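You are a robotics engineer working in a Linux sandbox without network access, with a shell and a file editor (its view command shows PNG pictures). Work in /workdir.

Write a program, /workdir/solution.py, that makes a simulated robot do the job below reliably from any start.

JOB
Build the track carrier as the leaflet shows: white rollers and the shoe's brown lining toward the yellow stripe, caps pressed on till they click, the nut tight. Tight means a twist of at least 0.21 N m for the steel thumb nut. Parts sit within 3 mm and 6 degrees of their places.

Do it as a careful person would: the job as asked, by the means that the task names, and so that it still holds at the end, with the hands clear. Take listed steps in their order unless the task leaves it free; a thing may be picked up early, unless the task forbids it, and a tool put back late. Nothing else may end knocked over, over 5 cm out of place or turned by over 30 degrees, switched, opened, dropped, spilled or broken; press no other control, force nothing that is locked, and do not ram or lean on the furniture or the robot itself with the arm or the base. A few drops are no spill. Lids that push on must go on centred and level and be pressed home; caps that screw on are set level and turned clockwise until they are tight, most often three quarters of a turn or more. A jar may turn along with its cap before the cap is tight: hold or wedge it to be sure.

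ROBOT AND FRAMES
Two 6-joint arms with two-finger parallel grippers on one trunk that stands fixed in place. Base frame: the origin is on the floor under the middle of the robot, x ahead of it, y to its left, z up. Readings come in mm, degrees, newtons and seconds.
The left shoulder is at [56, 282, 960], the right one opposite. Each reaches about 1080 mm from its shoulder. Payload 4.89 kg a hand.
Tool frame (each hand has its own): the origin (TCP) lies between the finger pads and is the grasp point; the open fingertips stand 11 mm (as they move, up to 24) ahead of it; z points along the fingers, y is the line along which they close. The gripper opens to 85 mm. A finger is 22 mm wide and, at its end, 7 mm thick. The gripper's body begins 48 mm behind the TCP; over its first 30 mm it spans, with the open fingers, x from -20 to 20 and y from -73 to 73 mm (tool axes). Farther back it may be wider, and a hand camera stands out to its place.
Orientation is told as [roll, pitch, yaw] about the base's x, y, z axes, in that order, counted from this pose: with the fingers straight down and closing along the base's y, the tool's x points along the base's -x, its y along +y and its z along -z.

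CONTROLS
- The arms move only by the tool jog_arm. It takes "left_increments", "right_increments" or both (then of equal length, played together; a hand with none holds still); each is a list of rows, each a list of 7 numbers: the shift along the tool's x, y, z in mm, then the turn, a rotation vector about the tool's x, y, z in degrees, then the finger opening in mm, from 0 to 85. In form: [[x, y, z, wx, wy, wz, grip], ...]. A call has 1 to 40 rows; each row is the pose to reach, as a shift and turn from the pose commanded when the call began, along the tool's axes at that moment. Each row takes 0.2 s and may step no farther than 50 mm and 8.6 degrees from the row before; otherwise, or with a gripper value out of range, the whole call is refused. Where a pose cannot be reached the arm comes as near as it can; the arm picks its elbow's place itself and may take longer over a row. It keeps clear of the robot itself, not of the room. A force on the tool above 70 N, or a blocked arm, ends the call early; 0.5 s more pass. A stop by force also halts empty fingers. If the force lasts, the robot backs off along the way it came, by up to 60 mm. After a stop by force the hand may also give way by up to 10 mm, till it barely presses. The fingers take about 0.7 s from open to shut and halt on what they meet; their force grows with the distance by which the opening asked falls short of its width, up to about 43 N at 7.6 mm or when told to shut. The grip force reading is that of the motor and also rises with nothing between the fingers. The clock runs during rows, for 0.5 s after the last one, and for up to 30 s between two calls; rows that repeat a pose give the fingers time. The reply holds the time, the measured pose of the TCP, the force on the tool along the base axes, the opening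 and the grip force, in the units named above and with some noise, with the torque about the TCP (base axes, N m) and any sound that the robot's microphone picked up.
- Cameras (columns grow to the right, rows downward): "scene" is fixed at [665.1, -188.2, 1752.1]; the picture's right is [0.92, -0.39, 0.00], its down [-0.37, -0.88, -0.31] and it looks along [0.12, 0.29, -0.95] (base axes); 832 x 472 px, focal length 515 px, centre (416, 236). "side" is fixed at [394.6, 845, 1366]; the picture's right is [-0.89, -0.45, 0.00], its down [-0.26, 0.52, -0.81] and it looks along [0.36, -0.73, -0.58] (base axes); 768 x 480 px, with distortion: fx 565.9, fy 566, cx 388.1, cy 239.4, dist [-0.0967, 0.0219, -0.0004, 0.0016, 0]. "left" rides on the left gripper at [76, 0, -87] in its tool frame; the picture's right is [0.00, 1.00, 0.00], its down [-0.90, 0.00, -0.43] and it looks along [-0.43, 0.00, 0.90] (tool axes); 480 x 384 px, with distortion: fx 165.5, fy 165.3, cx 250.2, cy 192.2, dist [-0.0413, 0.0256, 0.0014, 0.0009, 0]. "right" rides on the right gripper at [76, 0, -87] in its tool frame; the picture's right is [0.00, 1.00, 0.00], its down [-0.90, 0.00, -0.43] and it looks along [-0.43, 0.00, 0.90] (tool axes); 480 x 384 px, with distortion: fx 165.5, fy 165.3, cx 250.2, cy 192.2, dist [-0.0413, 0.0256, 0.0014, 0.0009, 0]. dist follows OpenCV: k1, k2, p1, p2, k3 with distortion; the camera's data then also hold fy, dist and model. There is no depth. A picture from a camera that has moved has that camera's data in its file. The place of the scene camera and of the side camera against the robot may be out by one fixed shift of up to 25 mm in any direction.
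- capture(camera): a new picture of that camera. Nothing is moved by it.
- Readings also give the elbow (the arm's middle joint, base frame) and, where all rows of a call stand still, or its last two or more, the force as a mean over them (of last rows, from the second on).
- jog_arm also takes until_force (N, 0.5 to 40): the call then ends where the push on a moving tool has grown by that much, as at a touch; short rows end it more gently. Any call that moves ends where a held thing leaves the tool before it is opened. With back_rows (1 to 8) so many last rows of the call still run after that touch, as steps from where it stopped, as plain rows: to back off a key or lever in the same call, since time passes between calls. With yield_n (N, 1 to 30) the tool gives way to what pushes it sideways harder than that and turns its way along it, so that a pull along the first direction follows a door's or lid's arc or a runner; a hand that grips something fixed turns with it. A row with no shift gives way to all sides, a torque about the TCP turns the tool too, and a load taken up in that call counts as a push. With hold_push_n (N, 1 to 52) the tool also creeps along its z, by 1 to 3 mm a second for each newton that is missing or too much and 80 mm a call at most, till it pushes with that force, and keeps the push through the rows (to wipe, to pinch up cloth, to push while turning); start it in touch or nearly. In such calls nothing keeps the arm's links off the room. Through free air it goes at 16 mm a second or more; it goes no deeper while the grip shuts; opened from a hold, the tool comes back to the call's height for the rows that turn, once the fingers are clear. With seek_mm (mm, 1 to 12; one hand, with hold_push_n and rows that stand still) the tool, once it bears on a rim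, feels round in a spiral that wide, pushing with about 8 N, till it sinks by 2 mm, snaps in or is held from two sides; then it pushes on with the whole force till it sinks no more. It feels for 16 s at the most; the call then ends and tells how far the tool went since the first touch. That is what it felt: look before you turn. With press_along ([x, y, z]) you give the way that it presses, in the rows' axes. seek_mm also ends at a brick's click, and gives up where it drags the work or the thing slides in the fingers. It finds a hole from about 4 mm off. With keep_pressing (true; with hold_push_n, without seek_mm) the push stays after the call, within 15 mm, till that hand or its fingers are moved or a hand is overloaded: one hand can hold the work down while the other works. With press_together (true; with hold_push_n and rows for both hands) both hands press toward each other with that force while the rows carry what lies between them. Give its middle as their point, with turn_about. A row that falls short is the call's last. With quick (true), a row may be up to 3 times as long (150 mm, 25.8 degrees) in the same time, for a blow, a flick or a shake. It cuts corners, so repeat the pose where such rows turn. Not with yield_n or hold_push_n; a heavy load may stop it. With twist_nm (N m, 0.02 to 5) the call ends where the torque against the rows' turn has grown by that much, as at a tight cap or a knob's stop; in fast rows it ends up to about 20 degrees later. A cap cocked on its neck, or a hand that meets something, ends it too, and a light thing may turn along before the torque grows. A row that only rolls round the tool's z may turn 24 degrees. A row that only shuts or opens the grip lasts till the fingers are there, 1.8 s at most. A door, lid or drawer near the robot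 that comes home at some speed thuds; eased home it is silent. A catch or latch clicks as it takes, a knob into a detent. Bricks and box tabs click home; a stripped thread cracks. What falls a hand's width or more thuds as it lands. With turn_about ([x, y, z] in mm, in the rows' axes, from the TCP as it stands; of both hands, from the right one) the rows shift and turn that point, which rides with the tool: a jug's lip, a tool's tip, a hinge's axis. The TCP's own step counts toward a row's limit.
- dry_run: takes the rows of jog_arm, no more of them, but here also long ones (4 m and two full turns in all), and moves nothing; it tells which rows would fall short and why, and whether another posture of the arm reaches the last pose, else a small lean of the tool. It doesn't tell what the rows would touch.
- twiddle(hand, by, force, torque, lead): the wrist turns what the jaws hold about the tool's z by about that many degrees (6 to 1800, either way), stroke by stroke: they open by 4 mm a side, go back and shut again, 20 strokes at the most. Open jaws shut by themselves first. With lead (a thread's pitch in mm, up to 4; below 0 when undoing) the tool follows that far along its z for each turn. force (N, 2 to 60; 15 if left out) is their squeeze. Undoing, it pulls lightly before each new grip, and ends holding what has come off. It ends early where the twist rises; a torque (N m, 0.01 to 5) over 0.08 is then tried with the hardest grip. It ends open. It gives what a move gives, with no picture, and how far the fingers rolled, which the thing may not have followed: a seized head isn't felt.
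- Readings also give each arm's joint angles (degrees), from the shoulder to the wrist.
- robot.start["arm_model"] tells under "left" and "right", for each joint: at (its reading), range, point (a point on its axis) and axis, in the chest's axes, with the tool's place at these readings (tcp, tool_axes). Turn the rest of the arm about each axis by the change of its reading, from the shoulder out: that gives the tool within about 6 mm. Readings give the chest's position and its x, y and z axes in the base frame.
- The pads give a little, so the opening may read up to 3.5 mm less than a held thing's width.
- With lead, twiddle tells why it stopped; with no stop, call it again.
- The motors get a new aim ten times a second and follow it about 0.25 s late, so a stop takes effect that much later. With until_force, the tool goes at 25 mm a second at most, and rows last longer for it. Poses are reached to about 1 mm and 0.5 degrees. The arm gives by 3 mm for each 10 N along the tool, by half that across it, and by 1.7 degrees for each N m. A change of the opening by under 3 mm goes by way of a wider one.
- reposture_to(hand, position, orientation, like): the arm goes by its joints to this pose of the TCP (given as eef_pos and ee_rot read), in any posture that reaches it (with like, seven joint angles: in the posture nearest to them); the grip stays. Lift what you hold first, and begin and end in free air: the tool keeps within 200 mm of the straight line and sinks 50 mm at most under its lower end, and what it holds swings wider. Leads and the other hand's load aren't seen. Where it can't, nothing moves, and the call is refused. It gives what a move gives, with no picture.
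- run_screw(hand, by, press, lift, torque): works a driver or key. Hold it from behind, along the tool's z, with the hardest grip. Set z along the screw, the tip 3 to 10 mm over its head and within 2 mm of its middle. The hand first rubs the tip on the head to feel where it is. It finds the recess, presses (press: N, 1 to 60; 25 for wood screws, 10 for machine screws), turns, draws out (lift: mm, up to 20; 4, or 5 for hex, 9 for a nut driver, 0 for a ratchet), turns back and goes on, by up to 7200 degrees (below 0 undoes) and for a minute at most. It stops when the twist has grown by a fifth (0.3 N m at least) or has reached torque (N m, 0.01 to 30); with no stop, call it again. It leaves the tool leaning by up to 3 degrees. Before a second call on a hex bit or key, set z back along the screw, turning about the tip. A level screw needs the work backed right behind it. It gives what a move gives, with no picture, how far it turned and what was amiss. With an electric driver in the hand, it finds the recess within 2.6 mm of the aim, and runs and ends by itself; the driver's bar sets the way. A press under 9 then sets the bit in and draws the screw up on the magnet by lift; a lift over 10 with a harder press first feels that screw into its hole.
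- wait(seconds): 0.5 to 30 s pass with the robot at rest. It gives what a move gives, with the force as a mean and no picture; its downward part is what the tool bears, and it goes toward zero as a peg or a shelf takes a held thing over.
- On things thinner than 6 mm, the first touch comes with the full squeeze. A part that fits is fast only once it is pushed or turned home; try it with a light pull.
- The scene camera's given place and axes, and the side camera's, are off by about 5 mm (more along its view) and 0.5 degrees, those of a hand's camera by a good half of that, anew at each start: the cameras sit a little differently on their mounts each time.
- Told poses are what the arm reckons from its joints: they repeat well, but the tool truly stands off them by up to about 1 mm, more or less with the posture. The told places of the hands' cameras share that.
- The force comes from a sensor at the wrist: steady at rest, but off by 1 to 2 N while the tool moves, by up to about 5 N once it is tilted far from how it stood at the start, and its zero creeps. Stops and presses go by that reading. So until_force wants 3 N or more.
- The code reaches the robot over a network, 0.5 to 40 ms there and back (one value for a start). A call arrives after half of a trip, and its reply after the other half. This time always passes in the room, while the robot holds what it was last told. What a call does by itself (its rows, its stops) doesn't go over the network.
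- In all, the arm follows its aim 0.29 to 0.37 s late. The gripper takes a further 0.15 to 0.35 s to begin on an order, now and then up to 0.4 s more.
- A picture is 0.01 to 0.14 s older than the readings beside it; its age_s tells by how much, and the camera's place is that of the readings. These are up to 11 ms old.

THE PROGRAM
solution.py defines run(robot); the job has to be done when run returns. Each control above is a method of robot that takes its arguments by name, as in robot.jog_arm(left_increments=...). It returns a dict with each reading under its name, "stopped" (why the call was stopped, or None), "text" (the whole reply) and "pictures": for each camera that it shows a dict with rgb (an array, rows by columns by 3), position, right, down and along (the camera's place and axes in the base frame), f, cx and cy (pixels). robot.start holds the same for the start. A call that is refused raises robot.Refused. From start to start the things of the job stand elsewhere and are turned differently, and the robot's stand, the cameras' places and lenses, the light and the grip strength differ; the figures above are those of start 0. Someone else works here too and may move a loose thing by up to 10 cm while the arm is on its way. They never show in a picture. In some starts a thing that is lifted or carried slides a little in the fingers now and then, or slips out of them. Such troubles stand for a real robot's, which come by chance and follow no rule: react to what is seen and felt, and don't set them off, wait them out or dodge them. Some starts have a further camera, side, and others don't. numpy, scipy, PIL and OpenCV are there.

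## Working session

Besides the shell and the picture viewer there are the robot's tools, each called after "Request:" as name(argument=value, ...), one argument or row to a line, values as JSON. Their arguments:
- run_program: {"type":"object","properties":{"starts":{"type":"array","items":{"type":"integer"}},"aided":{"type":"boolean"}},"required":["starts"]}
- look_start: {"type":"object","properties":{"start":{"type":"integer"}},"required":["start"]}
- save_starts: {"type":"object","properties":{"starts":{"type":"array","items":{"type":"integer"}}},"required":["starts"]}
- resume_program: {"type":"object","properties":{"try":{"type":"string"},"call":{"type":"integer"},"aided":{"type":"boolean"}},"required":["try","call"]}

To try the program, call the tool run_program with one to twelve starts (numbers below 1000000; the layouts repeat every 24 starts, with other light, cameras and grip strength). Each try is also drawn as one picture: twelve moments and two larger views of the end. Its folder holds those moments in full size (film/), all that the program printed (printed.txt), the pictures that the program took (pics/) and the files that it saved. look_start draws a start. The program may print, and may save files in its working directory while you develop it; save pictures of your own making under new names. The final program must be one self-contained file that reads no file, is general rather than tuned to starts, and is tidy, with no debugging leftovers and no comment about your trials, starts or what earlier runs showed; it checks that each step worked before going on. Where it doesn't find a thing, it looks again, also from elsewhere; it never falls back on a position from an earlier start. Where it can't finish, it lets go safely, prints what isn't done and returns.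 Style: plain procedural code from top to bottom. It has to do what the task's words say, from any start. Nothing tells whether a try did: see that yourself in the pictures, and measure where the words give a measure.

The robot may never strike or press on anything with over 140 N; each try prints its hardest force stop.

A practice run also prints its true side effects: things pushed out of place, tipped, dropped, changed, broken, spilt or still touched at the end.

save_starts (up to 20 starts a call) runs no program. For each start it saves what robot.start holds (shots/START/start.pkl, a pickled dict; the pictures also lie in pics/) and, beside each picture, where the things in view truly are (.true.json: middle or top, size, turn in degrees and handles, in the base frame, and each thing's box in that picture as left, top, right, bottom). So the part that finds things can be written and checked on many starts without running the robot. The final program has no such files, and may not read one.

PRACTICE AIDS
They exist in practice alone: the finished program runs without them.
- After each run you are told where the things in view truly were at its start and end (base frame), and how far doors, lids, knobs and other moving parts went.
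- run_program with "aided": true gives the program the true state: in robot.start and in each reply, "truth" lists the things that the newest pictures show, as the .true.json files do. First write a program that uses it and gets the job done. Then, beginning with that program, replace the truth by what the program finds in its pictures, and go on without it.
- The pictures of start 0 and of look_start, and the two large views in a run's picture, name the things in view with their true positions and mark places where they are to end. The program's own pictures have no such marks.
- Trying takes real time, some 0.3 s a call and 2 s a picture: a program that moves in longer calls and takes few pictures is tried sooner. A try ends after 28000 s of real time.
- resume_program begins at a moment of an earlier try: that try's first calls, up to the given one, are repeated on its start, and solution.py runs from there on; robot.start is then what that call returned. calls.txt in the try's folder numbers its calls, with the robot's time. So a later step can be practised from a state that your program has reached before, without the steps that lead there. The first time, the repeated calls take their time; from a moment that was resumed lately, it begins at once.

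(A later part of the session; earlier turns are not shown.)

```bash
cd /workdir/dev; cat p3_models.py
```

```text
# ---------------------------------------------------------------- the deck
# Its frame lies in the middle of the plate's top, with x along the plate and the stripe toward -y.

PLATE_TOP = BENCH + 14.2
STRIPE = -46.1
FAR_AXLES = [(-80.0, 34.0), (80.0, 34.0)]
STRIPE_AXLES = [(-80.0, -34.0), (80.0, -34.0)]
GUIDE_PINS = [(-35.0, 0.0), (35.0, 0.0)]
STUD = (0.0, 0.0)
PIN_HEIGHT = {**dict.fromkeys(FAR_AXLES + STRIPE_AXLES, 27.0), **dict.fromkeys(GUIDE_PINS, 36.0), STUD: 51.0}


def deck_frame(deck):
    return np.array(deck[:3]), turn(UP, deck[3])


def on_deck(spot, height=0.0):
    place, axes = deck_frame(state["deck"])
    return place + axes @ [spot[0], spot[1], height]


def rectangle(left, right, near, far, z):
    return np.array([(left, near, z), (right, near, z), (right, far, z), (left, far, z), (left, near, z)], float)


def deck_outlines(eye):
    """The stripe, and those edges of the plate that show against what lies beyond."""
    outlines = [polyline("yellow", rectangle(-54.9, 54.9, STRIPE - 5.9, STRIPE + 5.9, 0.0), 1.6)]
    corners = rectangle(-107.2, 107.2, -54.9, 55.2, -0.7)
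    edges = [(corners[0], corners[0] + [48, 0, 0]), (corners[1] - [48, 0, 0], corners[1]), *zip(corners[1:], corners[2:])]
    return outlines + [polyline("warm", [a, b], 3.5, 4.0) for a, b in edges if (eye - a) @ np.cross(unit(b - a), UP) < -4.0]


def outline_scores(view, outlines, place, axes, places):
    """For each of some places near the given one, the summed clearness of the outlines there; and their count."""
    total, count = np.zeros(len(places)), 0
    shifts = (project(view, places) - project(view, place))[:, None]
    for name, points, tangents in outlines((camera(view)[0] - place) @ axes):
        points, tangents = points @ axes.T + place, tangents @ axes.T
        seen = in_sight(view, points)
        if seen.any():
            pixels, normals = image_outline(view, points[seen], tangents[seen])
            total += np.tanh(np.maximum(step_across(view, name, pixels + shifts, normals, 1.3), -0.3)).sum(1)
            count += int(seen.sum())
    return total, count


def spot_deck(view):
    """The deck's pose [x, y, z, yaw] from its stripe anywhere in the picture, and how well it fits."""
    rgb = view["rgb"]
    yellow = (np.minimum(rgb[..., 0], rgb[..., 1]) - rgb[..., 2]) / (rgb.sum(2) + 1.0) > 0.19
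    labels, count = ndimage.label(yellow)
    best, best_match = None, 0.0
    for label in 1 + np.flatnonzero(ndimage.sum(yellow, labels, range(1, count + 1)) > 60):
        spots = on_plane(view, np.argwhere(labels == label)[:, ::-1], PLATE_TOP)[:, :2]
        middle = spots.mean(0)
        along, across = np.linalg.svd(spots - middle, full_matrices=False)[2]
        if not (50 < np.ptp(spots @ along) < 130 and np.ptp(spots @ across) < 22 and 540 < middle[0] < 1080):
            continue
        for yaw in (bearing(along), bearing(-along)):
            axes = turn(UP, yaw)
            place = np.array([*middle, PLATE_TOP]) - STRIPE * axes[:, 1]
            places = place + np.arange(-30, 31, 1.5)[:, None] * axes[:, 0]
            place = places[outline_scores(view, deck_outlines, place, axes, places)[0].argmax()]
            deck, match = fit_outlines([(view, deck_outlines, deck_frame)], [*place, yaw], [5, 5, 0, 3], (5, 3, 1.5))
            if match > best_match:
                best, best_match = deck, match
    return best, best_match


# ---------------------------------------------------------------- the hands' cameras

def finger_sight(view, ahead=lambda values: 0.0):
    """The far edges of the two pads, whose place in the tool's frame is known."""
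    tip, y = fingertip(view["opening"]) - 1.2, view["opening"] / 2 + 0.08
    pads = [[(10, y, tip), (-11, y, tip), (-11, y, tip - 34)], [(-11, -y, tip - 34), (-11, -y, tip), (10, -y, tip)]]
    view["own"] = lambda eye: [polyline("-light", pad, 1.3) for pad in pads]
    return view, view["own"], lambda values: (view["tcp"] + ahead(values) * view["axes"][:, 2], view["axes"])


def mount_from_fingers(hand, views):
    """Measures how the camera sits on its mount from the pads, seen at different openings."""
    sights = [finger_sight(view) for view in views]
    fits = [fit_outlines(sights, [x, y, 0, 0, 0, 0], [8, 8, 8, 0, 0, 0], (6, 3, 1.5), lambda values: values)
            for x in (-6, 0, 6) for y in (-4, 0, 4)]
    state[hand]["mount"], match = max(fits, key=lambda fit: fit[1])
    return match


def mount_from_deck(hand, views):
    """Refines the mount together with the deck's pose from views all round it. Returns how well they agree."""
    sights = [(view, deck_outlines, lambda values: deck_frame(values[6:10])) for view in views]
    sights += [finger_sight(view, lambda values: values[10]) for view in views]
    values, match = fit_outlines(sights, [*state[hand]["mount"], *state["deck"], 0.0],
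                                 [3, 3, 3, 0.5, 0.5, 0.5, 5, 5, 0, 2, 2], (4, 2, 1.5), lambda values: values[:6])
    if match > 0.5:
        state[hand]["mount"], state["deck"] = values[:6], values[6:10]
    return match


# ---------------------------------------------------------------- the parts
# A part's frame lies in the middle of its bore, with z toward its top. The shoe's x runs along it, with the
# lining toward -y. Rims (radius, z) span the body; rings (channel, radius, z) show on the top and the bottom.
# The rim that lies in the part's own shade looks smaller than it is.

GROOVED_RINGS = [("any", 19.7, 8.0), ("red", 12.0, 8.0), ("-red", 7.0, 8.0)]
WHITE_RINGS = [("any", 15.7, 8.0), ("-blue", 8.9, 8.0), ("-light", 4.5, 8.0)]
PARTS = {
    "grooved roller": {"width": 40.0, "height": 16.0, "colour": "any", "rims": [(20.0, -8.0), (20.0, 8.0)],
                       "top": GROOVED_RINGS, "bottom": GROOVED_RINGS},
    "white roller": {"width": 32.0, "height": 16.0, "colour": "any", "rims": [(16.0, -8.0), (16.0, 8.0)],
                     "top": WHITE_RINGS, "bottom": WHITE_RINGS},
    "cap": {"width": 16.6, "height": 14.0, "colour": "red", "rims": [(8.3, -7.0), (8.15, 3.7), (7.1, 7.0)],
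            "top": [], "bottom": [], "shade": 0.5},
    "spring": {"width": 15.6, "height": 24.0, "colour": "green", "rims": [(7.2, -12.0), (7.6, 0.0), (7.2, 12.0)],
               "top": [("-light", 4.8, 12.0)], "bottom": [("-light", 4.8, 12.0)], "shade": 1.4},
    "shoe": {"width": 32.0, "height": 14.0},
    "nut": {"width": 28.0, "height": 14.0, "colour": "any", "rims": [(7.0, -7.0), (14.0, -3.0), (14.0, 7.0)],
            "top": [("any", 13.8, 7.0), ("-light", 4.0, 7.0)],
            "bottom": [("any", 13.8, 3.0), ("any", 7.0, 7.0), ("-light", 4.0, 7.0)]},
}
ONE_WAY_UP = ("cap", "nut")
LIKELY_TILTS = ([0, 0.1, 11, 13, 70, 89.9, 90, 90.1, 179.9, 180], [0.06, -1, -1, 0, 0, -0.1, 0.03, -1, -1, 0.05])
LINING = 4.0


def shoe_outlines(eye):
    """The black body's ends and back, the line where the lining meets it, and the lining's outer edge."""
    corners = rectangle(-52.0, 52.0, -14.0, 14.0, 7.0)
    outlines = [polyline("-light", [a, b] - 14.0 * UP * ((eye - a) @ np.cross(b - a, UP) > 0), spacing, 4.0)
                for a, b, spacing in zip(corners[1:], corners[2:], (1.2, 3.0, 1.2))]
    lining = rectangle(-48.0, 48.0, -14.0 - LINING, -14.0, 7.0)
    return outlines + [polyline("warm", lining[2:4], 3.0), polyline("warm", lining[:2] - 14.0 * UP * (eye[1] < -18.0), 5.0)]


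def part_outlines(kind):
    """A function that gives the part's outlines for an eye in its frame."""
    model = PARTS[kind]

    def round_part(eye):
        facing = np.sign(eye[2])
        steepness = (abs(eye[2]) - model["height"] / 2) / np.linalg.norm(eye)
        rings = model["top" if facing > 0 else "bottom"] if steepness > 0.3 else []
        outlines = [circle(name, radius, facing * z, int(14 + 1.5 * radius), facing) for name, radius, z in rings]
        if model["colour"] != "any" or not rings:
            shade = model.get("shade", 0.0) * (steepness > 0.3)
            rims = np.vstack([circle(None, radius - shade * (z * facing < 0), z, 24)[1] for radius, z in model["rims"]])
            outlines.append(silhouette(model["colour"], rims, eye, 1.5 + model["width"] / 32))
        return outlines

    return shoe_outlines if kind == "shoe" else round_part


def underside(kind, axis):
    """How far below its middle a part with this axis reaches."""
    model = PARTS[kind]
    rims = model.get("rims", [(model["width"] / 2, z * model["height"] / 2) for z in (-1, 1)])
    return max(radius * np.hypot(axis[0], axis[1]) - z * axis[2] for radius, z in rims)


def tilt(axes):
    return float(np.degrees(np.arccos(np.clip(axes[2, 2], -1.0, 1.0))))


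def postures(kind, supports):
    """The ways that a part may rest: its axes, the height of its middle, and how loose that height and its turn are."""
    if kind == "shoe":
        return [(turn(UP, yaw), z + 7.0, [0, 0, 0, 6.0]) for yaw in range(0, 360, 6) for z in supports]
    flat = [(turn([1, 0, 0], angle), [0, 0, 0, 0]) for angle in ((0, 180) if kind in ONE_WAY_UP else (0,))]
    lying = [(turn(UP, yaw) @ turn([1, 0, 0], 90), [0, 0, 0, 10.0]) for yaw in range(0, 360, 20)]
    leaning = [(turn(UP, yaw) @ turn([1, 0, 0], angle), [2.0, 8.0, 8.0, 8.0]) for yaw in range(0, 360, 30) for angle in (20, 42)]
    return ([(axes, z + underside(kind, axes[:, 2]), loose) for axes, loose in flat + lying for z in supports]
            + [(axes, supports[0] + underside(kind, axes[:, 2]), loose) for axes, loose in leaning])


def fit_part(kind, views, place, axes, spread, reaches=(4, 2, 1.5)):
    """Fits a part's place and turn, starting from the given ones."""
    def frame(values):
        return values[:3], turn(values[3:], 1.0) @ axes

    values, match = fit_outlines([(view, part_outlines(kind), frame) for view in views], [*place, 0, 0, 0], spread, reaches)
    return {"kind": kind, "place": values[:3], "axes": frame(values)[1], "match": match}


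def openness(part, views, end):
    """Above zero where this end of a cap shows a dark bore, below zero where it shows none, zero where it is not seen."""
    votes = []
    for view in views:
        facing = unit(camera(view)[0] - part["place"]) @ part["axes"][:, 2] * end
        if facing > 0.3:
            face = np.vstack([circle(None, radius, 6.5 * end, 6 * radius)[1] for radius in (1, 3, 5)])
            light = sample(channel(view, "light"), project(view, part["place"] + face @ part["axes"].T))
            votes.append((facing, 0.78 - light.min() / max(np.percentile(light, 70), 0.1)))
    return max(votes)[1] if votes else 0.0


def lining_redness(part, views, side):
    """How red the strip along one side of the shoe's body is."""
    strip = polyline(None, [(-45.0, 16.0 * side, 6.0), (45.0, 16.0 * side, 6.0)], 3.0)[1] @ part["axes"].T + part["place"]
    colours = np.vstack([sample(view["rgb"], project(view, strip))[in_sight(view, strip)] for view in views])
    return float(np.median(colours[:, 0] / (colours.sum(1) + 20.0))) if len(colours) else 0.0


def recognise(kind, views, near, supports):
    """The pose in which a part of this kind near the given point best explains the views."""
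    outlines = part_outlines(kind)
    grid = np.array([(x, y, 0.0) for x in np.arange(-12, 12.1, 1.5) for y in np.arange(-12, 12.1, 1.5)])
    guesses = []
    for axes, z, loose in postures(kind, supports):
        place = np.array([near[0], near[1], z])
        totals, counts = zip(*(outline_scores(view, outlines, place, axes, place + grid) for view in views))
        scores = sum(totals) / max(sum(counts), 30)
        guesses.append((scores.max(), place + grid[scores.argmax()], axes, loose))
    guesses.sort(key=lambda guess: -guess[0])
    upright = [guess for guess in guesses[5:] if tilt(guess[2]) < 1.0][:1]
    fits = [fit_part(kind, views, place, axes, [4.0, 4.0, *loose]) for _, place, axes, loose in guesses[:5] + upright]
    part = max(fits, key=lambda fit: fit["match"] + np.interp(tilt(fit["axes"]), *LIKELY_TILTS))
    if kind == "cap" and openness(part, views, 1) > openness(part, views, -1):
        part["axes"] = part["axes"] @ turn([1, 0, 0], 180)
    if kind == "shoe" and lining_redness(part, views, 1) > lining_redness(part, views, -1):
        part = fit_part(kind, views, part["place"], part["axes"] @ turn(UP, 180), [4.0, 4.0, 0, 0, 0, 3.0])
    return part
```

```bash
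cd /workdir/dev; cat p4_finding.py p5_planning.py
```

```text
# ---------------------------------------------------------------- the map of the bench

CELL = 2.5
MAP_CORNER = np.array([500.0, -500.0])
MAP = np.stack(np.meshgrid(np.arange(500.0, 1180.0, CELL), np.arange(-500.0, 760.0, CELL), indexing="ij"), -1)
# What each part looks like from above: rings (colour, from radius, to radius, how much of the ring has that colour).
PATTERNS = {
    "grooved roller": [("orange", 8, 11, 1.0), ("orange", 0, 3, 0.0), ("orange", 16, 20, 0.0), ("plain", 15, 18, 1.0)],
    "white roller": [("white", 11, 14, 1.0), ("white", 0, 7, 0.0), ("plain", 0, 9, 1.0)],
    "cap": [("crimson", 0, 7, 1.0), ("crimson", 20, 24, 0.0)],
    "spring": [("green", 0, 8, 1.0), ("green", 24, 28, 0.0)],
    "shoe": [("black", 0, 12, 1.0), ("black", 38, 50, 0.2), ("black", 60, 68, 0.0)],
    "nut": [("grey", 6, 11, 1.0), ("grey", 19, 24, 0.0), ("grey", 19, 24, 0.0), ("white", 0, 11, 0.0)],
}


def cell_of(points):
    index = np.rint((np.asarray(points)[..., :2] - MAP_CORNER) / CELL).astype(int)
    return tuple(np.moveaxis(np.clip(index, 0, np.array(MAP.shape[:2]) - 1), -1, 0))


def from_above(view, z):
    """The colours of the picture laid onto the map at this height, and the cells that it shows well."""
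    eye = camera(view)[0]
    seen = np.linalg.norm(MAP - eye[:2], axis=-1) < 1.35 * (eye[2] - z)
    points = np.column_stack([MAP[seen], np.full(seen.sum(), z)])
    pixels = np.zeros(MAP.shape)
    pixels[seen] = project(view, points)
    seen[seen] = in_sight(view, points)
    rgb = sample(cv2.GaussianBlur(view["rgb"], (0, 0), 0.7), pixels)
    light = rgb.mean(-1)
    red, green, blue = np.moveaxis(rgb / (3 * light[..., None] + 1.0), -1, 0)
    neutral = (np.abs(blue - red - 0.01) < 0.055) & (np.abs(green - 0.333) < 0.025)
    return seen, {"bench": (np.abs(blue - red - 0.12) < 0.06) & (np.abs(green - 0.33) < 0.025) & (light > 55) & (light < 215),
                  "orange": (red > 0.46) & (green > 0.22) & (green < 0.295), "crimson": (red > 0.46) & (green < 0.22),
                  "green": (green > 0.39) & (red < 0.31), "plain": (red < 0.44) & (green < 0.39), "black": light < 58,
                  "white": neutral & (light > 158), "grey": neutral & (light > 50) & (light < 145)}


def look(hand):
    """Takes a picture, and keeps count of how often in a row each cell has shown something other than bare bench."""
    view = picture_from(hand)
    seen, colours = from_above(view, BENCH)
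    state["covered"][seen] = np.where(colours["bench"][seen], 0, state["covered"][seen] + 1)
    return view


def bare_bench():
    return ndimage.binary_opening(state["covered"] < 2, np.ones((2, 2)))


def backdrop():
    """The cells taken up by what stands at the back of the bench, such as the leaflet."""
    labels, _ = ndimage.label(ndimage.binary_opening(~bare_bench(), np.ones((6, 6))) & (MAP[..., 0] > 945.0))
    return np.isin(labels, labels[-4][labels[-4] > 0])


def work_area():
    """The cells of the bench, in front of what stands at its back."""
    cells = np.argwhere(ndimage.binary_opening(bare_bench(), np.ones((16, 16))))[:, ::-1].astype(np.int32)
    area = np.zeros(MAP.shape[:2], np.uint8)
    if len(cells):
        cv2.fillConvexPoly(area, cv2.convexHull(cells), 1)
    return ndimage.binary_erosion((area > 0) & ~backdrop(), iterations=3)


def likeness(kind, colours):
    """How much the surroundings of each cell look like a part of this kind, from 0 to 1."""
    score = np.ones(MAP.shape[:2], np.float32)
    for colour, inner, outer, share in PATTERNS[kind]:
        steps = np.arange(-int(outer / CELL), int(outer / CELL) + 1) * CELL
        distance = np.hypot(*np.meshgrid(steps, steps))
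        ring = ((distance >= inner) & (distance <= outer)).astype(np.float32)
        found = cv2.filter2D(colours[colour].astype(np.float32), -1, ring / ring.sum())
        score *= np.minimum(found / share, 1.0) if share else 1.0 - found
    return score


def spot_parts(views, kinds):
    """The places that look like parts in these views, the likeliest first."""
    maps = [from_above(view, BENCH + 15.0) for view in views]
    count = sum(ndimage.minimum_filter(seen, 9).astype(float) for seen, _ in maps)
    area = work_area()
    found = []
    for kind in kinds:
        total = sum(ndimage.maximum_filter(likeness(kind, colours) * seen, 5) * ndimage.minimum_filter(seen, 9)
                    for seen, colours in maps)
        score = ndimage.gaussian_filter(total / np.maximum(count, 1.0), 1.2)
        peaks = (score == ndimage.maximum_filter(score, 15 if kind != "shoe" else 41)) & (score > 0.15) & area
        found += [{"kind": kind, "place": np.array([*place, BENCH + 8.0]), "likeness": float(value)}
                  for place, value in zip(MAP[peaks], score[peaks])]
    return sorted(found, key=lambda thing: -thing["likeness"])


# ---------------------------------------------------------------- room for the hand

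SEAT = {"grooved roller": 2.8, "white roller": 2.8, "cap": 19.3, "spring": 0.0, "shoe": 24.0, "nut": 38.0}
STEPS = ([("grooved roller", spot) for spot in FAR_AXLES] + [("white roller", spot) for spot in STRIPE_AXLES]
         + [("cap", spot) for spot in FAR_AXLES + STRIPE_AXLES] + [("spring", spot) for spot in GUIDE_PINS]
         + [("shoe", STUD), ("nut", STUD)])


def deck_cells():
    """The map's cells in the deck's frame."""
    place, axes = deck_frame(state["deck"])
    return (MAP - place[:2]) @ axes[:2, :2]


def heights(part=None, pin=None):
    """How high things stand on the map, leaving out a part or a pin: widened by a little, and by more."""
    covered = ~bare_bench()
    tops = BENCH + 8.0 * covered + np.minimum(ndimage.distance_transform_edt(backdrop()) * CELL * 1.5, 270.0)
    own = np.zeros_like(covered)
    if part is not None:
        local = np.abs((MAP - part["place"][:2]) @ turn(UP, bearing(part["axes"][:, 0]))[:2, :2])
        own = ((local < [57.0, 23.0]).all(-1) if part["kind"] == "shoe"
               else np.linalg.norm(local, axis=-1) < np.hypot(PARTS[part["kind"]]["width"] / 2, 9.0) + 2.0)
        tops[own] = np.minimum(tops[own], foot(part))
    for thing in state["loose"]:
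        if thing["likeness"] > 0.35 and (part is None or np.linalg.norm((thing["place"] - part["place"])[:2]) > 15.0):
            radius = 58.0 if thing["kind"] == "shoe" else PARTS[thing["kind"]]["width"] / 2 + 3.0
            near = covered & (np.linalg.norm(MAP - thing["place"][:2], axis=-1) < radius) & ~own
            tops[near] = np.maximum(tops[near], BENCH + 8.0 + PARTS[thing["kind"]]["height"])
    if state["deck"] is not None:
        cells = deck_cells()
        blocks = [((np.abs(cells) < [107.5, 55.0]).all(-1), 0.0)]
        blocks += [(np.linalg.norm(cells - spot, axis=-1) < 6.0, height) for spot, height in PIN_HEIGHT.items() if spot != pin]
        blocks += [((np.abs(cells - [0.0, -2.0]) < [52.0, 16.0]).all(-1) if kind == "shoe"
                    else np.linalg.norm(cells - spot, axis=-1) < PARTS[kind]["width"] / 2, SEAT[kind] + PARTS[kind]["height"])
                   for kind, spot in state["done"]]
        for block, height in blocks:
            tops[block] = np.maximum(tops[block], PLATE_TOP + height)
    return [ndimage.maximum_filter(tops, size) for size in (3, 7)]


def foot(part):
    return part["place"][2] - underside(part["kind"], part["axes"][:, 2])


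def hand_points(width, opening):
    """Points on the fingers as they close from this opening to this width, on the gripper's body and on its camera."""
    fingers = [(x, side * (opening / 2 + out), fingertip(width) - back) for x in (-11, -4, 4, 11) for side in (-1, 1)
               for back, out in ((0, 1), (0, 7), (9, 11), (20, 17), (36, 30))]
    links = [(x, y, -48.0) for x in (-20, 20) for y in np.linspace(-73, 73, 15)]
    body = [(45 * np.cos(a), 45 * np.sin(a), z) for a in np.linspace(0, 2 * np.pi, 24) for z in (-78, -100, -125, -150, -180)]
    lens = [(x, y, z) for x, z in ((60, -66), (78, -72), (98, -84), (100, -110)) for y in (-24, -12, 0, 12, 24)]
    return np.array(fingers + links + body + lens, float)


def intrusions(pose, points, maps):
    """How deep the hand would stand in things, on each of the maps; below zero it is clear."""
    points = points @ tool_axes(*pose[3:]).T + pose[:3]
    return [float(np.max(tops[cell_of(points)] - points[:, 2])) for tops in maps]


# ---------------------------------------------------------------- looking round

SURVEY = {"right": [(720.0, -290.0), (900.0, -290.0), (880.0, -40.0), (720.0, -40.0)],
          "left": [(720.0, 470.0), (900.0, 470.0), (900.0, 200.0), (720.0, 200.0)]}


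def view_of(hand, point, yaw, outward=0.0, sideways=0.0, lean=None, height=832.0, grip=None):
    """Takes a picture of a point along a ray that slopes outward and sideways by these angles."""
    make_room_for(hand)
    for slope in range(0, 31, 5) if lean is None else [lean]:
        offset = tool_axes(yaw, slope) @ CAMERA_PLACE
        ray = np.tan(np.radians(max(outward, slope - 12.0))) * level(yaw) + np.tan(np.radians(sideways)) * level(yaw + 90) - UP
        pose = np.array([*(point - ray * (height + offset[2] - point[2]) - offset), yaw, slope, 0.0])
        if reachable(hand, pose):
            break
    pose, maps, points = pulled_in(hand, pose), heights(), hand_points(0.0, OPEN)
    while intrusions(pose, points, maps)[1] > -2.0 and pose[2] < 950.0:
        pose = pulled_in(hand, shifted(pose, 8.0 * UP))
    travel(hand, pose, grip)
    return look(hand)


def survey_pose(hand, x, y, yaw=0.0):
    poses = [np.array([x, y, 930.0, yaw, lean, 0.0]) for lean in range(0, 21, 2)]
    return next((pose for pose in poses if reachable(hand, pose)), pulled_in(hand, poses[-1]))


def measure_camera(hand):
    """Measures how the hand's camera sits, over another background if the pads do not show well."""
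    make_room_for(hand)
    for x, y in SURVEY[hand]:
        views = []
        for opening in (30.0, OPEN):
            move(hand, survey_pose(hand, x, y), grip=opening, hold=4)
            views.append(picture_from(hand))
        if mount_from_fingers(hand, views) > 0.45:
            return


def survey():
    """Looks over the whole bench, each time from other places, and notes the deck and what may be parts."""
    dx, dy, yaw = [(0, 0, 0), (-30, 60, 20), (10, -60, -20)][state["surveys"] % 3]
    state["surveys"] += 1
    views = []
    for hand in ("right", "left"):
        make_room_for(hand)
        for x, y in SURVEY[hand]:
            travel(hand, survey_pose(hand, x + dx, y + dy, yaw), grip=OPEN)
            views.append(look(hand))
    deck, match = max((spot_deck(view) for view in views), key=lambda found: found[1])
    if match > 0.4:
        state["deck"] = deck
    state["loose"] = off_the_deck(spot_parts(views, list(PARTS)))
    return match > 0.4


def off_the_deck(things):
    """Marks down the things that may just be the deck's own pins, or parts that are on them already."""
    for thing in things if state["deck"] is not None else []:
        taken = [spot for kind, spot in state["done"] if kind == thing["kind"]] + list(PIN_HEIGHT) * (thing["kind"] == "nut")
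        if any(np.linalg.norm((on_deck(spot) - thing["place"])[:2]) < 32.0 for spot in taken):
            thing["likeness"] *= 0.33
    return things


def measure_deck():
    """Looks at the deck from all round, which gives its pose and the left camera's exact place."""
    middle = on_deck(STUD)
    views = [view_of("left", middle, heading("left", middle) + yaw, outward, lean=lean, height=845.0, grip=opening)
             for yaw, outward, lean, opening in ((-130, 20, None, OPEN), (-60, 20, None, 30.0), (0, 40, 25.0, 30.0),
                                                 (60, 20, None, OPEN), (130, 20, None, OPEN))]
    return follow_deck(views[-1]) is not None and mount_from_deck("left", views) > 0.5


def follow_deck(view):
    """Brings the deck's pose up to date from a view of it. Returns how far it has moved, or None if it is not seen."""
    deck, match = fit_outlines([(view, deck_outlines, deck_frame)], state["deck"], [5, 5, 0, 3], (5, 3, 1.5))
    if match < 0.5:
        deck, match = max([(deck, match), spot_deck(view)], key=lambda found: found[1])
    if match < 0.33:
        return None
    moved = np.linalg.norm((deck - state["deck"])[:2]) + 1.5 * abs(wrap(deck[3] - state["deck"][3]))
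    state["deck"] = deck
    return moved


def supports_at(point):
    """The heights of the surfaces on which a part at this point may stand."""
    place, axes = deck_frame(state["deck"])
    local = ((point - place) @ axes)[:2]
    ring = bare_bench()[cell_of(point + circle(None, 27.0, 0.0, 36)[1])].mean()
    supports = [BENCH] * bool(ring > 0.15) + [BENCH + 8.0] * bool(ring < 0.8)
    if (np.abs(local) < [112.0, 60.0]).all():
        supports = supports[:-1] + [PLATE_TOP]
        supports += [PLATE_TOP + SEAT[kind] + PARTS[kind]["height"] for kind, spot in state["done"]
                     if kind not in ("cap", "spring") and np.linalg.norm(local - spot) < (55.0 if kind == "shoe" else 24.0)]
    return supports


def forget(point):
    state["loose"] = [thing for thing in state["loose"] if np.linalg.norm((thing["place"] - point)[:2]) > 18.0]


def remember(kind, point):
    forget(point)
    state["loose"].append({"kind": kind, "place": np.array(point), "likeness": 1.1})


def examine(thing):
    """Looks at a thing from three sides. Returns the part with its pose, or None if it is no such part or is gone."""
    kind, point = thing["kind"], thing["place"]
    spans = {hand: np.linalg.norm((point - SHOULDER[hand])[:2]) for hand in SHOULDER}
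    hand = "left" if spans["left"] < max(spans["right"], 950.0) else "right"
    yaw = heading(hand, point)
    state["loose"] = [other for other in state["loose"] if other is not thing]
    views = [view_of(hand, point, yaw, 0.0, 40.0, grip=OPEN)]
    near = [(seen["likeness"] - np.linalg.norm(seen["place"] - point) / 300.0, seen["place"])
            for seen in off_the_deck(spot_parts(views, [kind]))]
    score, nearest = max(near, key=lambda seen: seen[0], default=(0.0, point))
    point = nearest if score > 0.25 else point
    views += [view_of(hand, point, yaw, outward, sideways) for outward, sideways in ((33.0, 0.0), (0.0, -40.0))]
    near = [seen for seen in spot_parts(views, [kind]) if np.linalg.norm((seen["place"] - point)[:2]) < 25.0]
    if not near:
        return None
    part = recognise(kind, views, near[0]["place"], supports_at(near[0]["place"]))
    mounted = any(np.linalg.norm((on_deck(spot) - part["place"])[:2]) < 8.0 for other, spot in state["done"] if other == kind)
    if part["match"] < 0.36 or mounted:
        return None
    remember(kind, part["place"])
    return part


def find(kind):
    """Finds a loose part of this kind, looking over the bench again where it is not at any place known."""
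    for least in (0.45, 0.3, 0.2, 0.15):
        for _ in range(5):
            things = [thing for thing in state["loose"] if thing["kind"] == kind and thing["likeness"] > least]
            if not things:
                break
            part = examine(max(things, key=lambda thing: thing["likeness"]))
            if part is not None:
                return part
        if least > 0.15:
            survey()
    return None


# ---------------------------------------------------------------- choosing a grasp
# A grasp holds the hand, its pose when it takes the part, the part's place in the tool's frame (offset),
# and the yaw and lean with which the part is to be put on or down.

LEANS = (-56.0, 32.0)
PAD_ABOVE_FOOT = {"grooved roller": 2.0, "white roller": 2.0, "cap": 1.8, "spring": 7.0, "shoe": 2.0, "nut": 3.0}
BLOCKED = 100.0


def slant(part, yaw):
    """The lean that would set the tool along the part's axis."""
    axis = part["axes"][:, 2]
    angle = np.degrees(np.arctan2(-axis @ level(yaw), axis[2]))
    return float(angle) if part["kind"] in ONE_WAY_UP else float(wrap(2 * angle) / 2)


def pad_depth(kind, lean):
    """How far the pads' lowest corner lies below the TCP."""
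    return 11.0 * abs(np.sin(np.radians(lean))) + fingertip(PARTS[kind]["width"]) * np.cos(np.radians(lean))


def place_in_hand(kind, lean, part_slant, rise_above_pads, put_lean):
    """Where the pads get most of a part: its offset, the length that they hold, and its height when let go."""
    model, xs = PARTS[kind], np.arange(-12.0, 12.1, 0.5)
    sin, cos = np.sin(np.radians([lean, put_lean, lean - part_slant])), np.cos(np.radians([lean, put_lean, lean - part_slant]))
    zs = (pad_depth(kind, lean) - rise_above_pads - xs * sin[0]) / cos[0]
    along = np.arange(-model["height"] / 2, 3.0 if kind == "nut" else model["height"] / 2, 0.25)
    grip = np.clip((11.0 - np.abs(xs[:, None] + along * sin[2])) / 5.0, 0.0, 1.0)
    held = 0.25 * (grip * (zs[:, None] + along * cos[2] < fingertip(model["width"]) - 0.3)).sum(1)
    put_slant = np.radians(part_slant + put_lean - lean)
    resting = underside(kind, [np.sin(put_slant), 0.0, np.cos(put_slant)])
    height = np.maximum(pad_depth(kind, put_lean) + 1.2 - xs * sin[1] - zs * cos[1], resting)
    best = np.argmax(held - 0.7 * (height - resting) - 0.1 * np.abs(xs))
    return np.array([xs[best], 0.0, zs[best]]), held[best], height[best]


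def pose_holding(point, offset, yaw, lean):
    return np.array([*(point - tool_axes(yaw, lean) @ offset), yaw, lean, 0.0])


def pose_cost(hand, pose, points, maps):
    """How awkward a pose is; BLOCKED or more where the hand would meet something, infinite where it cannot get there."""
    if not (reachable(hand, pose) and reachable(hand, at_height(pose, TRAVEL))):
        return np.inf
    close, wide = intrusions(pose, points, maps)
    return ((BLOCKED + 10.0 * close) * (close > -0.2) + 1.5 * np.clip(wide + 0.5, 0.0, 8.0)
            + 3.0 * ((pose[3] - heading(hand, pose)) / 90.0) ** 2)


def yaws_for(hand, point, only=None, period=360.0):
    """The yaws that the wrist can take over a point: all of them, or those that repeat a given one."""
    way = heading(hand, point)
    yaws = way + np.arange(-150.0, 151.0, 12.0) if only is None else only + period * np.arange(-4, 5)
    return [yaw for yaw in yaws if abs(yaw - way) < 160.0]


def ways_to_take(hand, part, leans, put_leans, askew=(0.0,)):
    """The grasps that this hand can make, each with its cost."""
    kind, width = part["kind"], PARTS[part["kind"]]["width"]
    flat, maps = min(tilt(part["axes"]), 180.0 - tilt(part["axes"])) < 1.0, heights(part)
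    lengthwise = bearing(part["axes"][:, 0] if kind == "shoe" else part["axes"][:, 2])
    if flat and kind != "shoe":
        yaws = [(yaw, 0.0) for yaw in yaws_for(hand, part["place"])]
    else:
        yaws = [(yaw, abs(off)) for off in askew for yaw in yaws_for(hand, part["place"], lengthwise + off, 180.0)]
    lowest = foot(part) + (PAD_ABOVE_FOOT[kind] if tilt(part["axes"]) < 1.0 else 1.5)
    floors = [lowest] + [BENCH + 9.2] * bool(lowest < BENCH + 9.0)
    for (yaw, off), lean, floor in itertools.product(yaws, leans, floors):
        opening = min(OPEN, width + 11.0 + off * (0.8 if kind == "shoe" else 0.3))
        part_slant = slant(part, yaw)
        for put_lean, extra in put_leans(lean, part_slant):
            offset, held, height = place_in_hand(kind, lean, part_slant, part["place"][2] - floor, put_lean)
            if kind == "shoe":
                offset[1] = np.copysign(LINING / 2, part["axes"][:, 0] @ level(yaw))
            pose = pose_holding(part["place"], offset, yaw, lean)
            cost = pose_cost(hand, pose, hand_points(width, opening), maps)
            if np.isfinite(cost) and held > 3.0:
                yield {"hand": hand, "kind": kind, "pose": pose, "offset": offset, "opening": opening, "height": height,
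                       "put_lean": put_lean, "part_yaw": lengthwise - yaw,
                       "cost": cost + extra + 0.6 * off + 4.0 * max(0.0, 9.0 - held) + 0.05 * abs(lean)}


def way_onto_deck(grasp, spot, maps):
    """The cost and the yaw of the best pose in which this grasp puts the part on its pin."""
    kind, width = grasp["kind"], PARTS[grasp["kind"]]["width"]
    point = on_deck(spot, SEAT[kind] + PARTS[kind]["height"] / 2)
    only = state["deck"][3] - 180.0 * np.round(grasp["part_yaw"] / 180.0) if kind == "shoe" else None
    points = hand_points(width, width + 9.0)
    return min(((pose_cost("left", pose_holding(point, grasp["offset"], yaw, grasp["put_lean"]), points, maps), yaw)
                for yaw in yaws_for("left", point, only)), default=(np.inf, 0.0))


def plan_mounting(part, spot):
    """The best grasp with which the left hand takes an upright part and puts it on its pin, or None."""
    if tilt(part["axes"]) > 1.0:
        return None
    leans = [0.0] if part["kind"] == "nut" else [0.0, 5.0, 10.0, 15.0, 20.0, 25.0, -10.0, -20.0]
    maps, best, onto = heights(pin=spot), None, {}
    for grasp in ways_to_take("left", part, leans, lambda lean, _: [(lean, 0.25 * abs(lean))]):
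        key = (grasp["put_lean"], *np.round(grasp["offset"]))
        onto[key] = onto.get(key) or way_onto_deck(grasp, spot, maps)
        grasp["cost"] += onto[key][0]
        grasp["put_yaw"] = onto[key][1]
        if grasp["cost"] < (best["cost"] if best else BLOCKED):
            best = grasp
    return best


def free_places(kind, part=None):
    """Clear places on the bench that the left hand reaches with its fingers straight down, each with its cost."""
    room = ndimage.distance_transform_edt(bare_bench() & work_area() & (heights(part)[0] < BENCH + 9.0)) * CELL
    need = 62.0 if kind == "shoe" else PARTS[kind]["width"] / 2 + 22.0
    span = np.linalg.norm(MAP - SHOULDER["left"][:2], axis=-1)
    merit = np.where((room > 0.8 * need) & (span < 880.0), np.minimum(room - need, 25.0) - np.maximum(span - 780.0, 0.0) / 8, -np.inf)
    places = []
    while np.isfinite(merit.max()) and len(places) < 16:
        cell = np.unravel_index(merit.argmax(), merit.shape)
        places.append((np.array([*MAP[cell], BENCH]), 0.4 * (25.0 - merit[cell])))
        merit[np.linalg.norm(MAP - MAP[cell], axis=-1) < 70.0] = -np.inf
    return places


def way_onto_bench(grasp, places, maps):
    """The cost, the yaw and the place of the best pose in which this grasp puts the part down."""
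    hand, width = grasp["hand"], PARTS[grasp["kind"]]["width"]
    points, ways = hand_points(width, width + 11.0), [(np.inf, 0.0, UP)]
    for place, cost in places:
        for yaw in yaws_for(hand, place)[::2]:
            pose = pose_holding(place + grasp["height"] * UP, grasp["offset"], yaw, grasp["put_lean"])
            reversed_shoe = grasp["kind"] == "shoe" and abs(wrap(yaw + grasp["part_yaw"] - state["deck"][3])) > 110.0
            ways.append((cost + pose_cost(hand, pose, points, maps) + 30.0 * reversed_shoe
                         + np.linalg.norm((place - grasp["pose"][:3])[:2]) / 60.0, yaw, place))
    return min(ways, key=lambda way: way[0])


def righting_leans(lean, part_slant):
    """The leans with which a part may be put down, each with a cost for what it leaves undone."""
    if abs(part_slant) > 135.0:
        wanted = [(lean - 90.0, 0.0), (lean + 90.0, 0.0)]
    else:
        wanted = [(lean - part_slant, 0.0)]
    wanted += [(lean, 70.0)] * bool(abs(part_slant) > 80.0)
    within = [(float(np.clip(ideal, *LEANS)), ideal, cost) for ideal, cost in wanted]
    return [(put, cost + 0.7 * abs(put - ideal) + 0.05 * abs(put)) for put, ideal, cost in within if abs(put - ideal) < 14.0]


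def plan_moving(part):
    """The best grasp with which either hand puts the part down at a clear place, turned upright or halfway there."""
    grasps = [grasp for hand in SHOULDER for grasp in ways_to_take(
        hand, part, np.arange(LEANS[0], LEANS[1] + 1.0, 8.0), righting_leans, (0.0, -12.0, 12.0, -25.0, 25.0))]
    places, maps, best = free_places(part["kind"], part), heights(part), None
    for hand in SHOULDER:
        tried = []
        for grasp in sorted((grasp for grasp in grasps if grasp["hand"] == hand), key=lambda grasp: grasp["cost"]):
            if len(tried) == 5 or (best and grasp["cost"] > best["cost"]):
                break
            if all(abs(grasp["put_lean"] - other) > 3.0 for other in tried):
                tried.append(grasp["put_lean"])
                cost, grasp["put_yaw"], grasp["place"] = way_onto_bench(grasp, places, maps)
                grasp["cost"] += cost
                if grasp["cost"] < (best["cost"] if best else np.inf):
                    best = grasp
    return best
```

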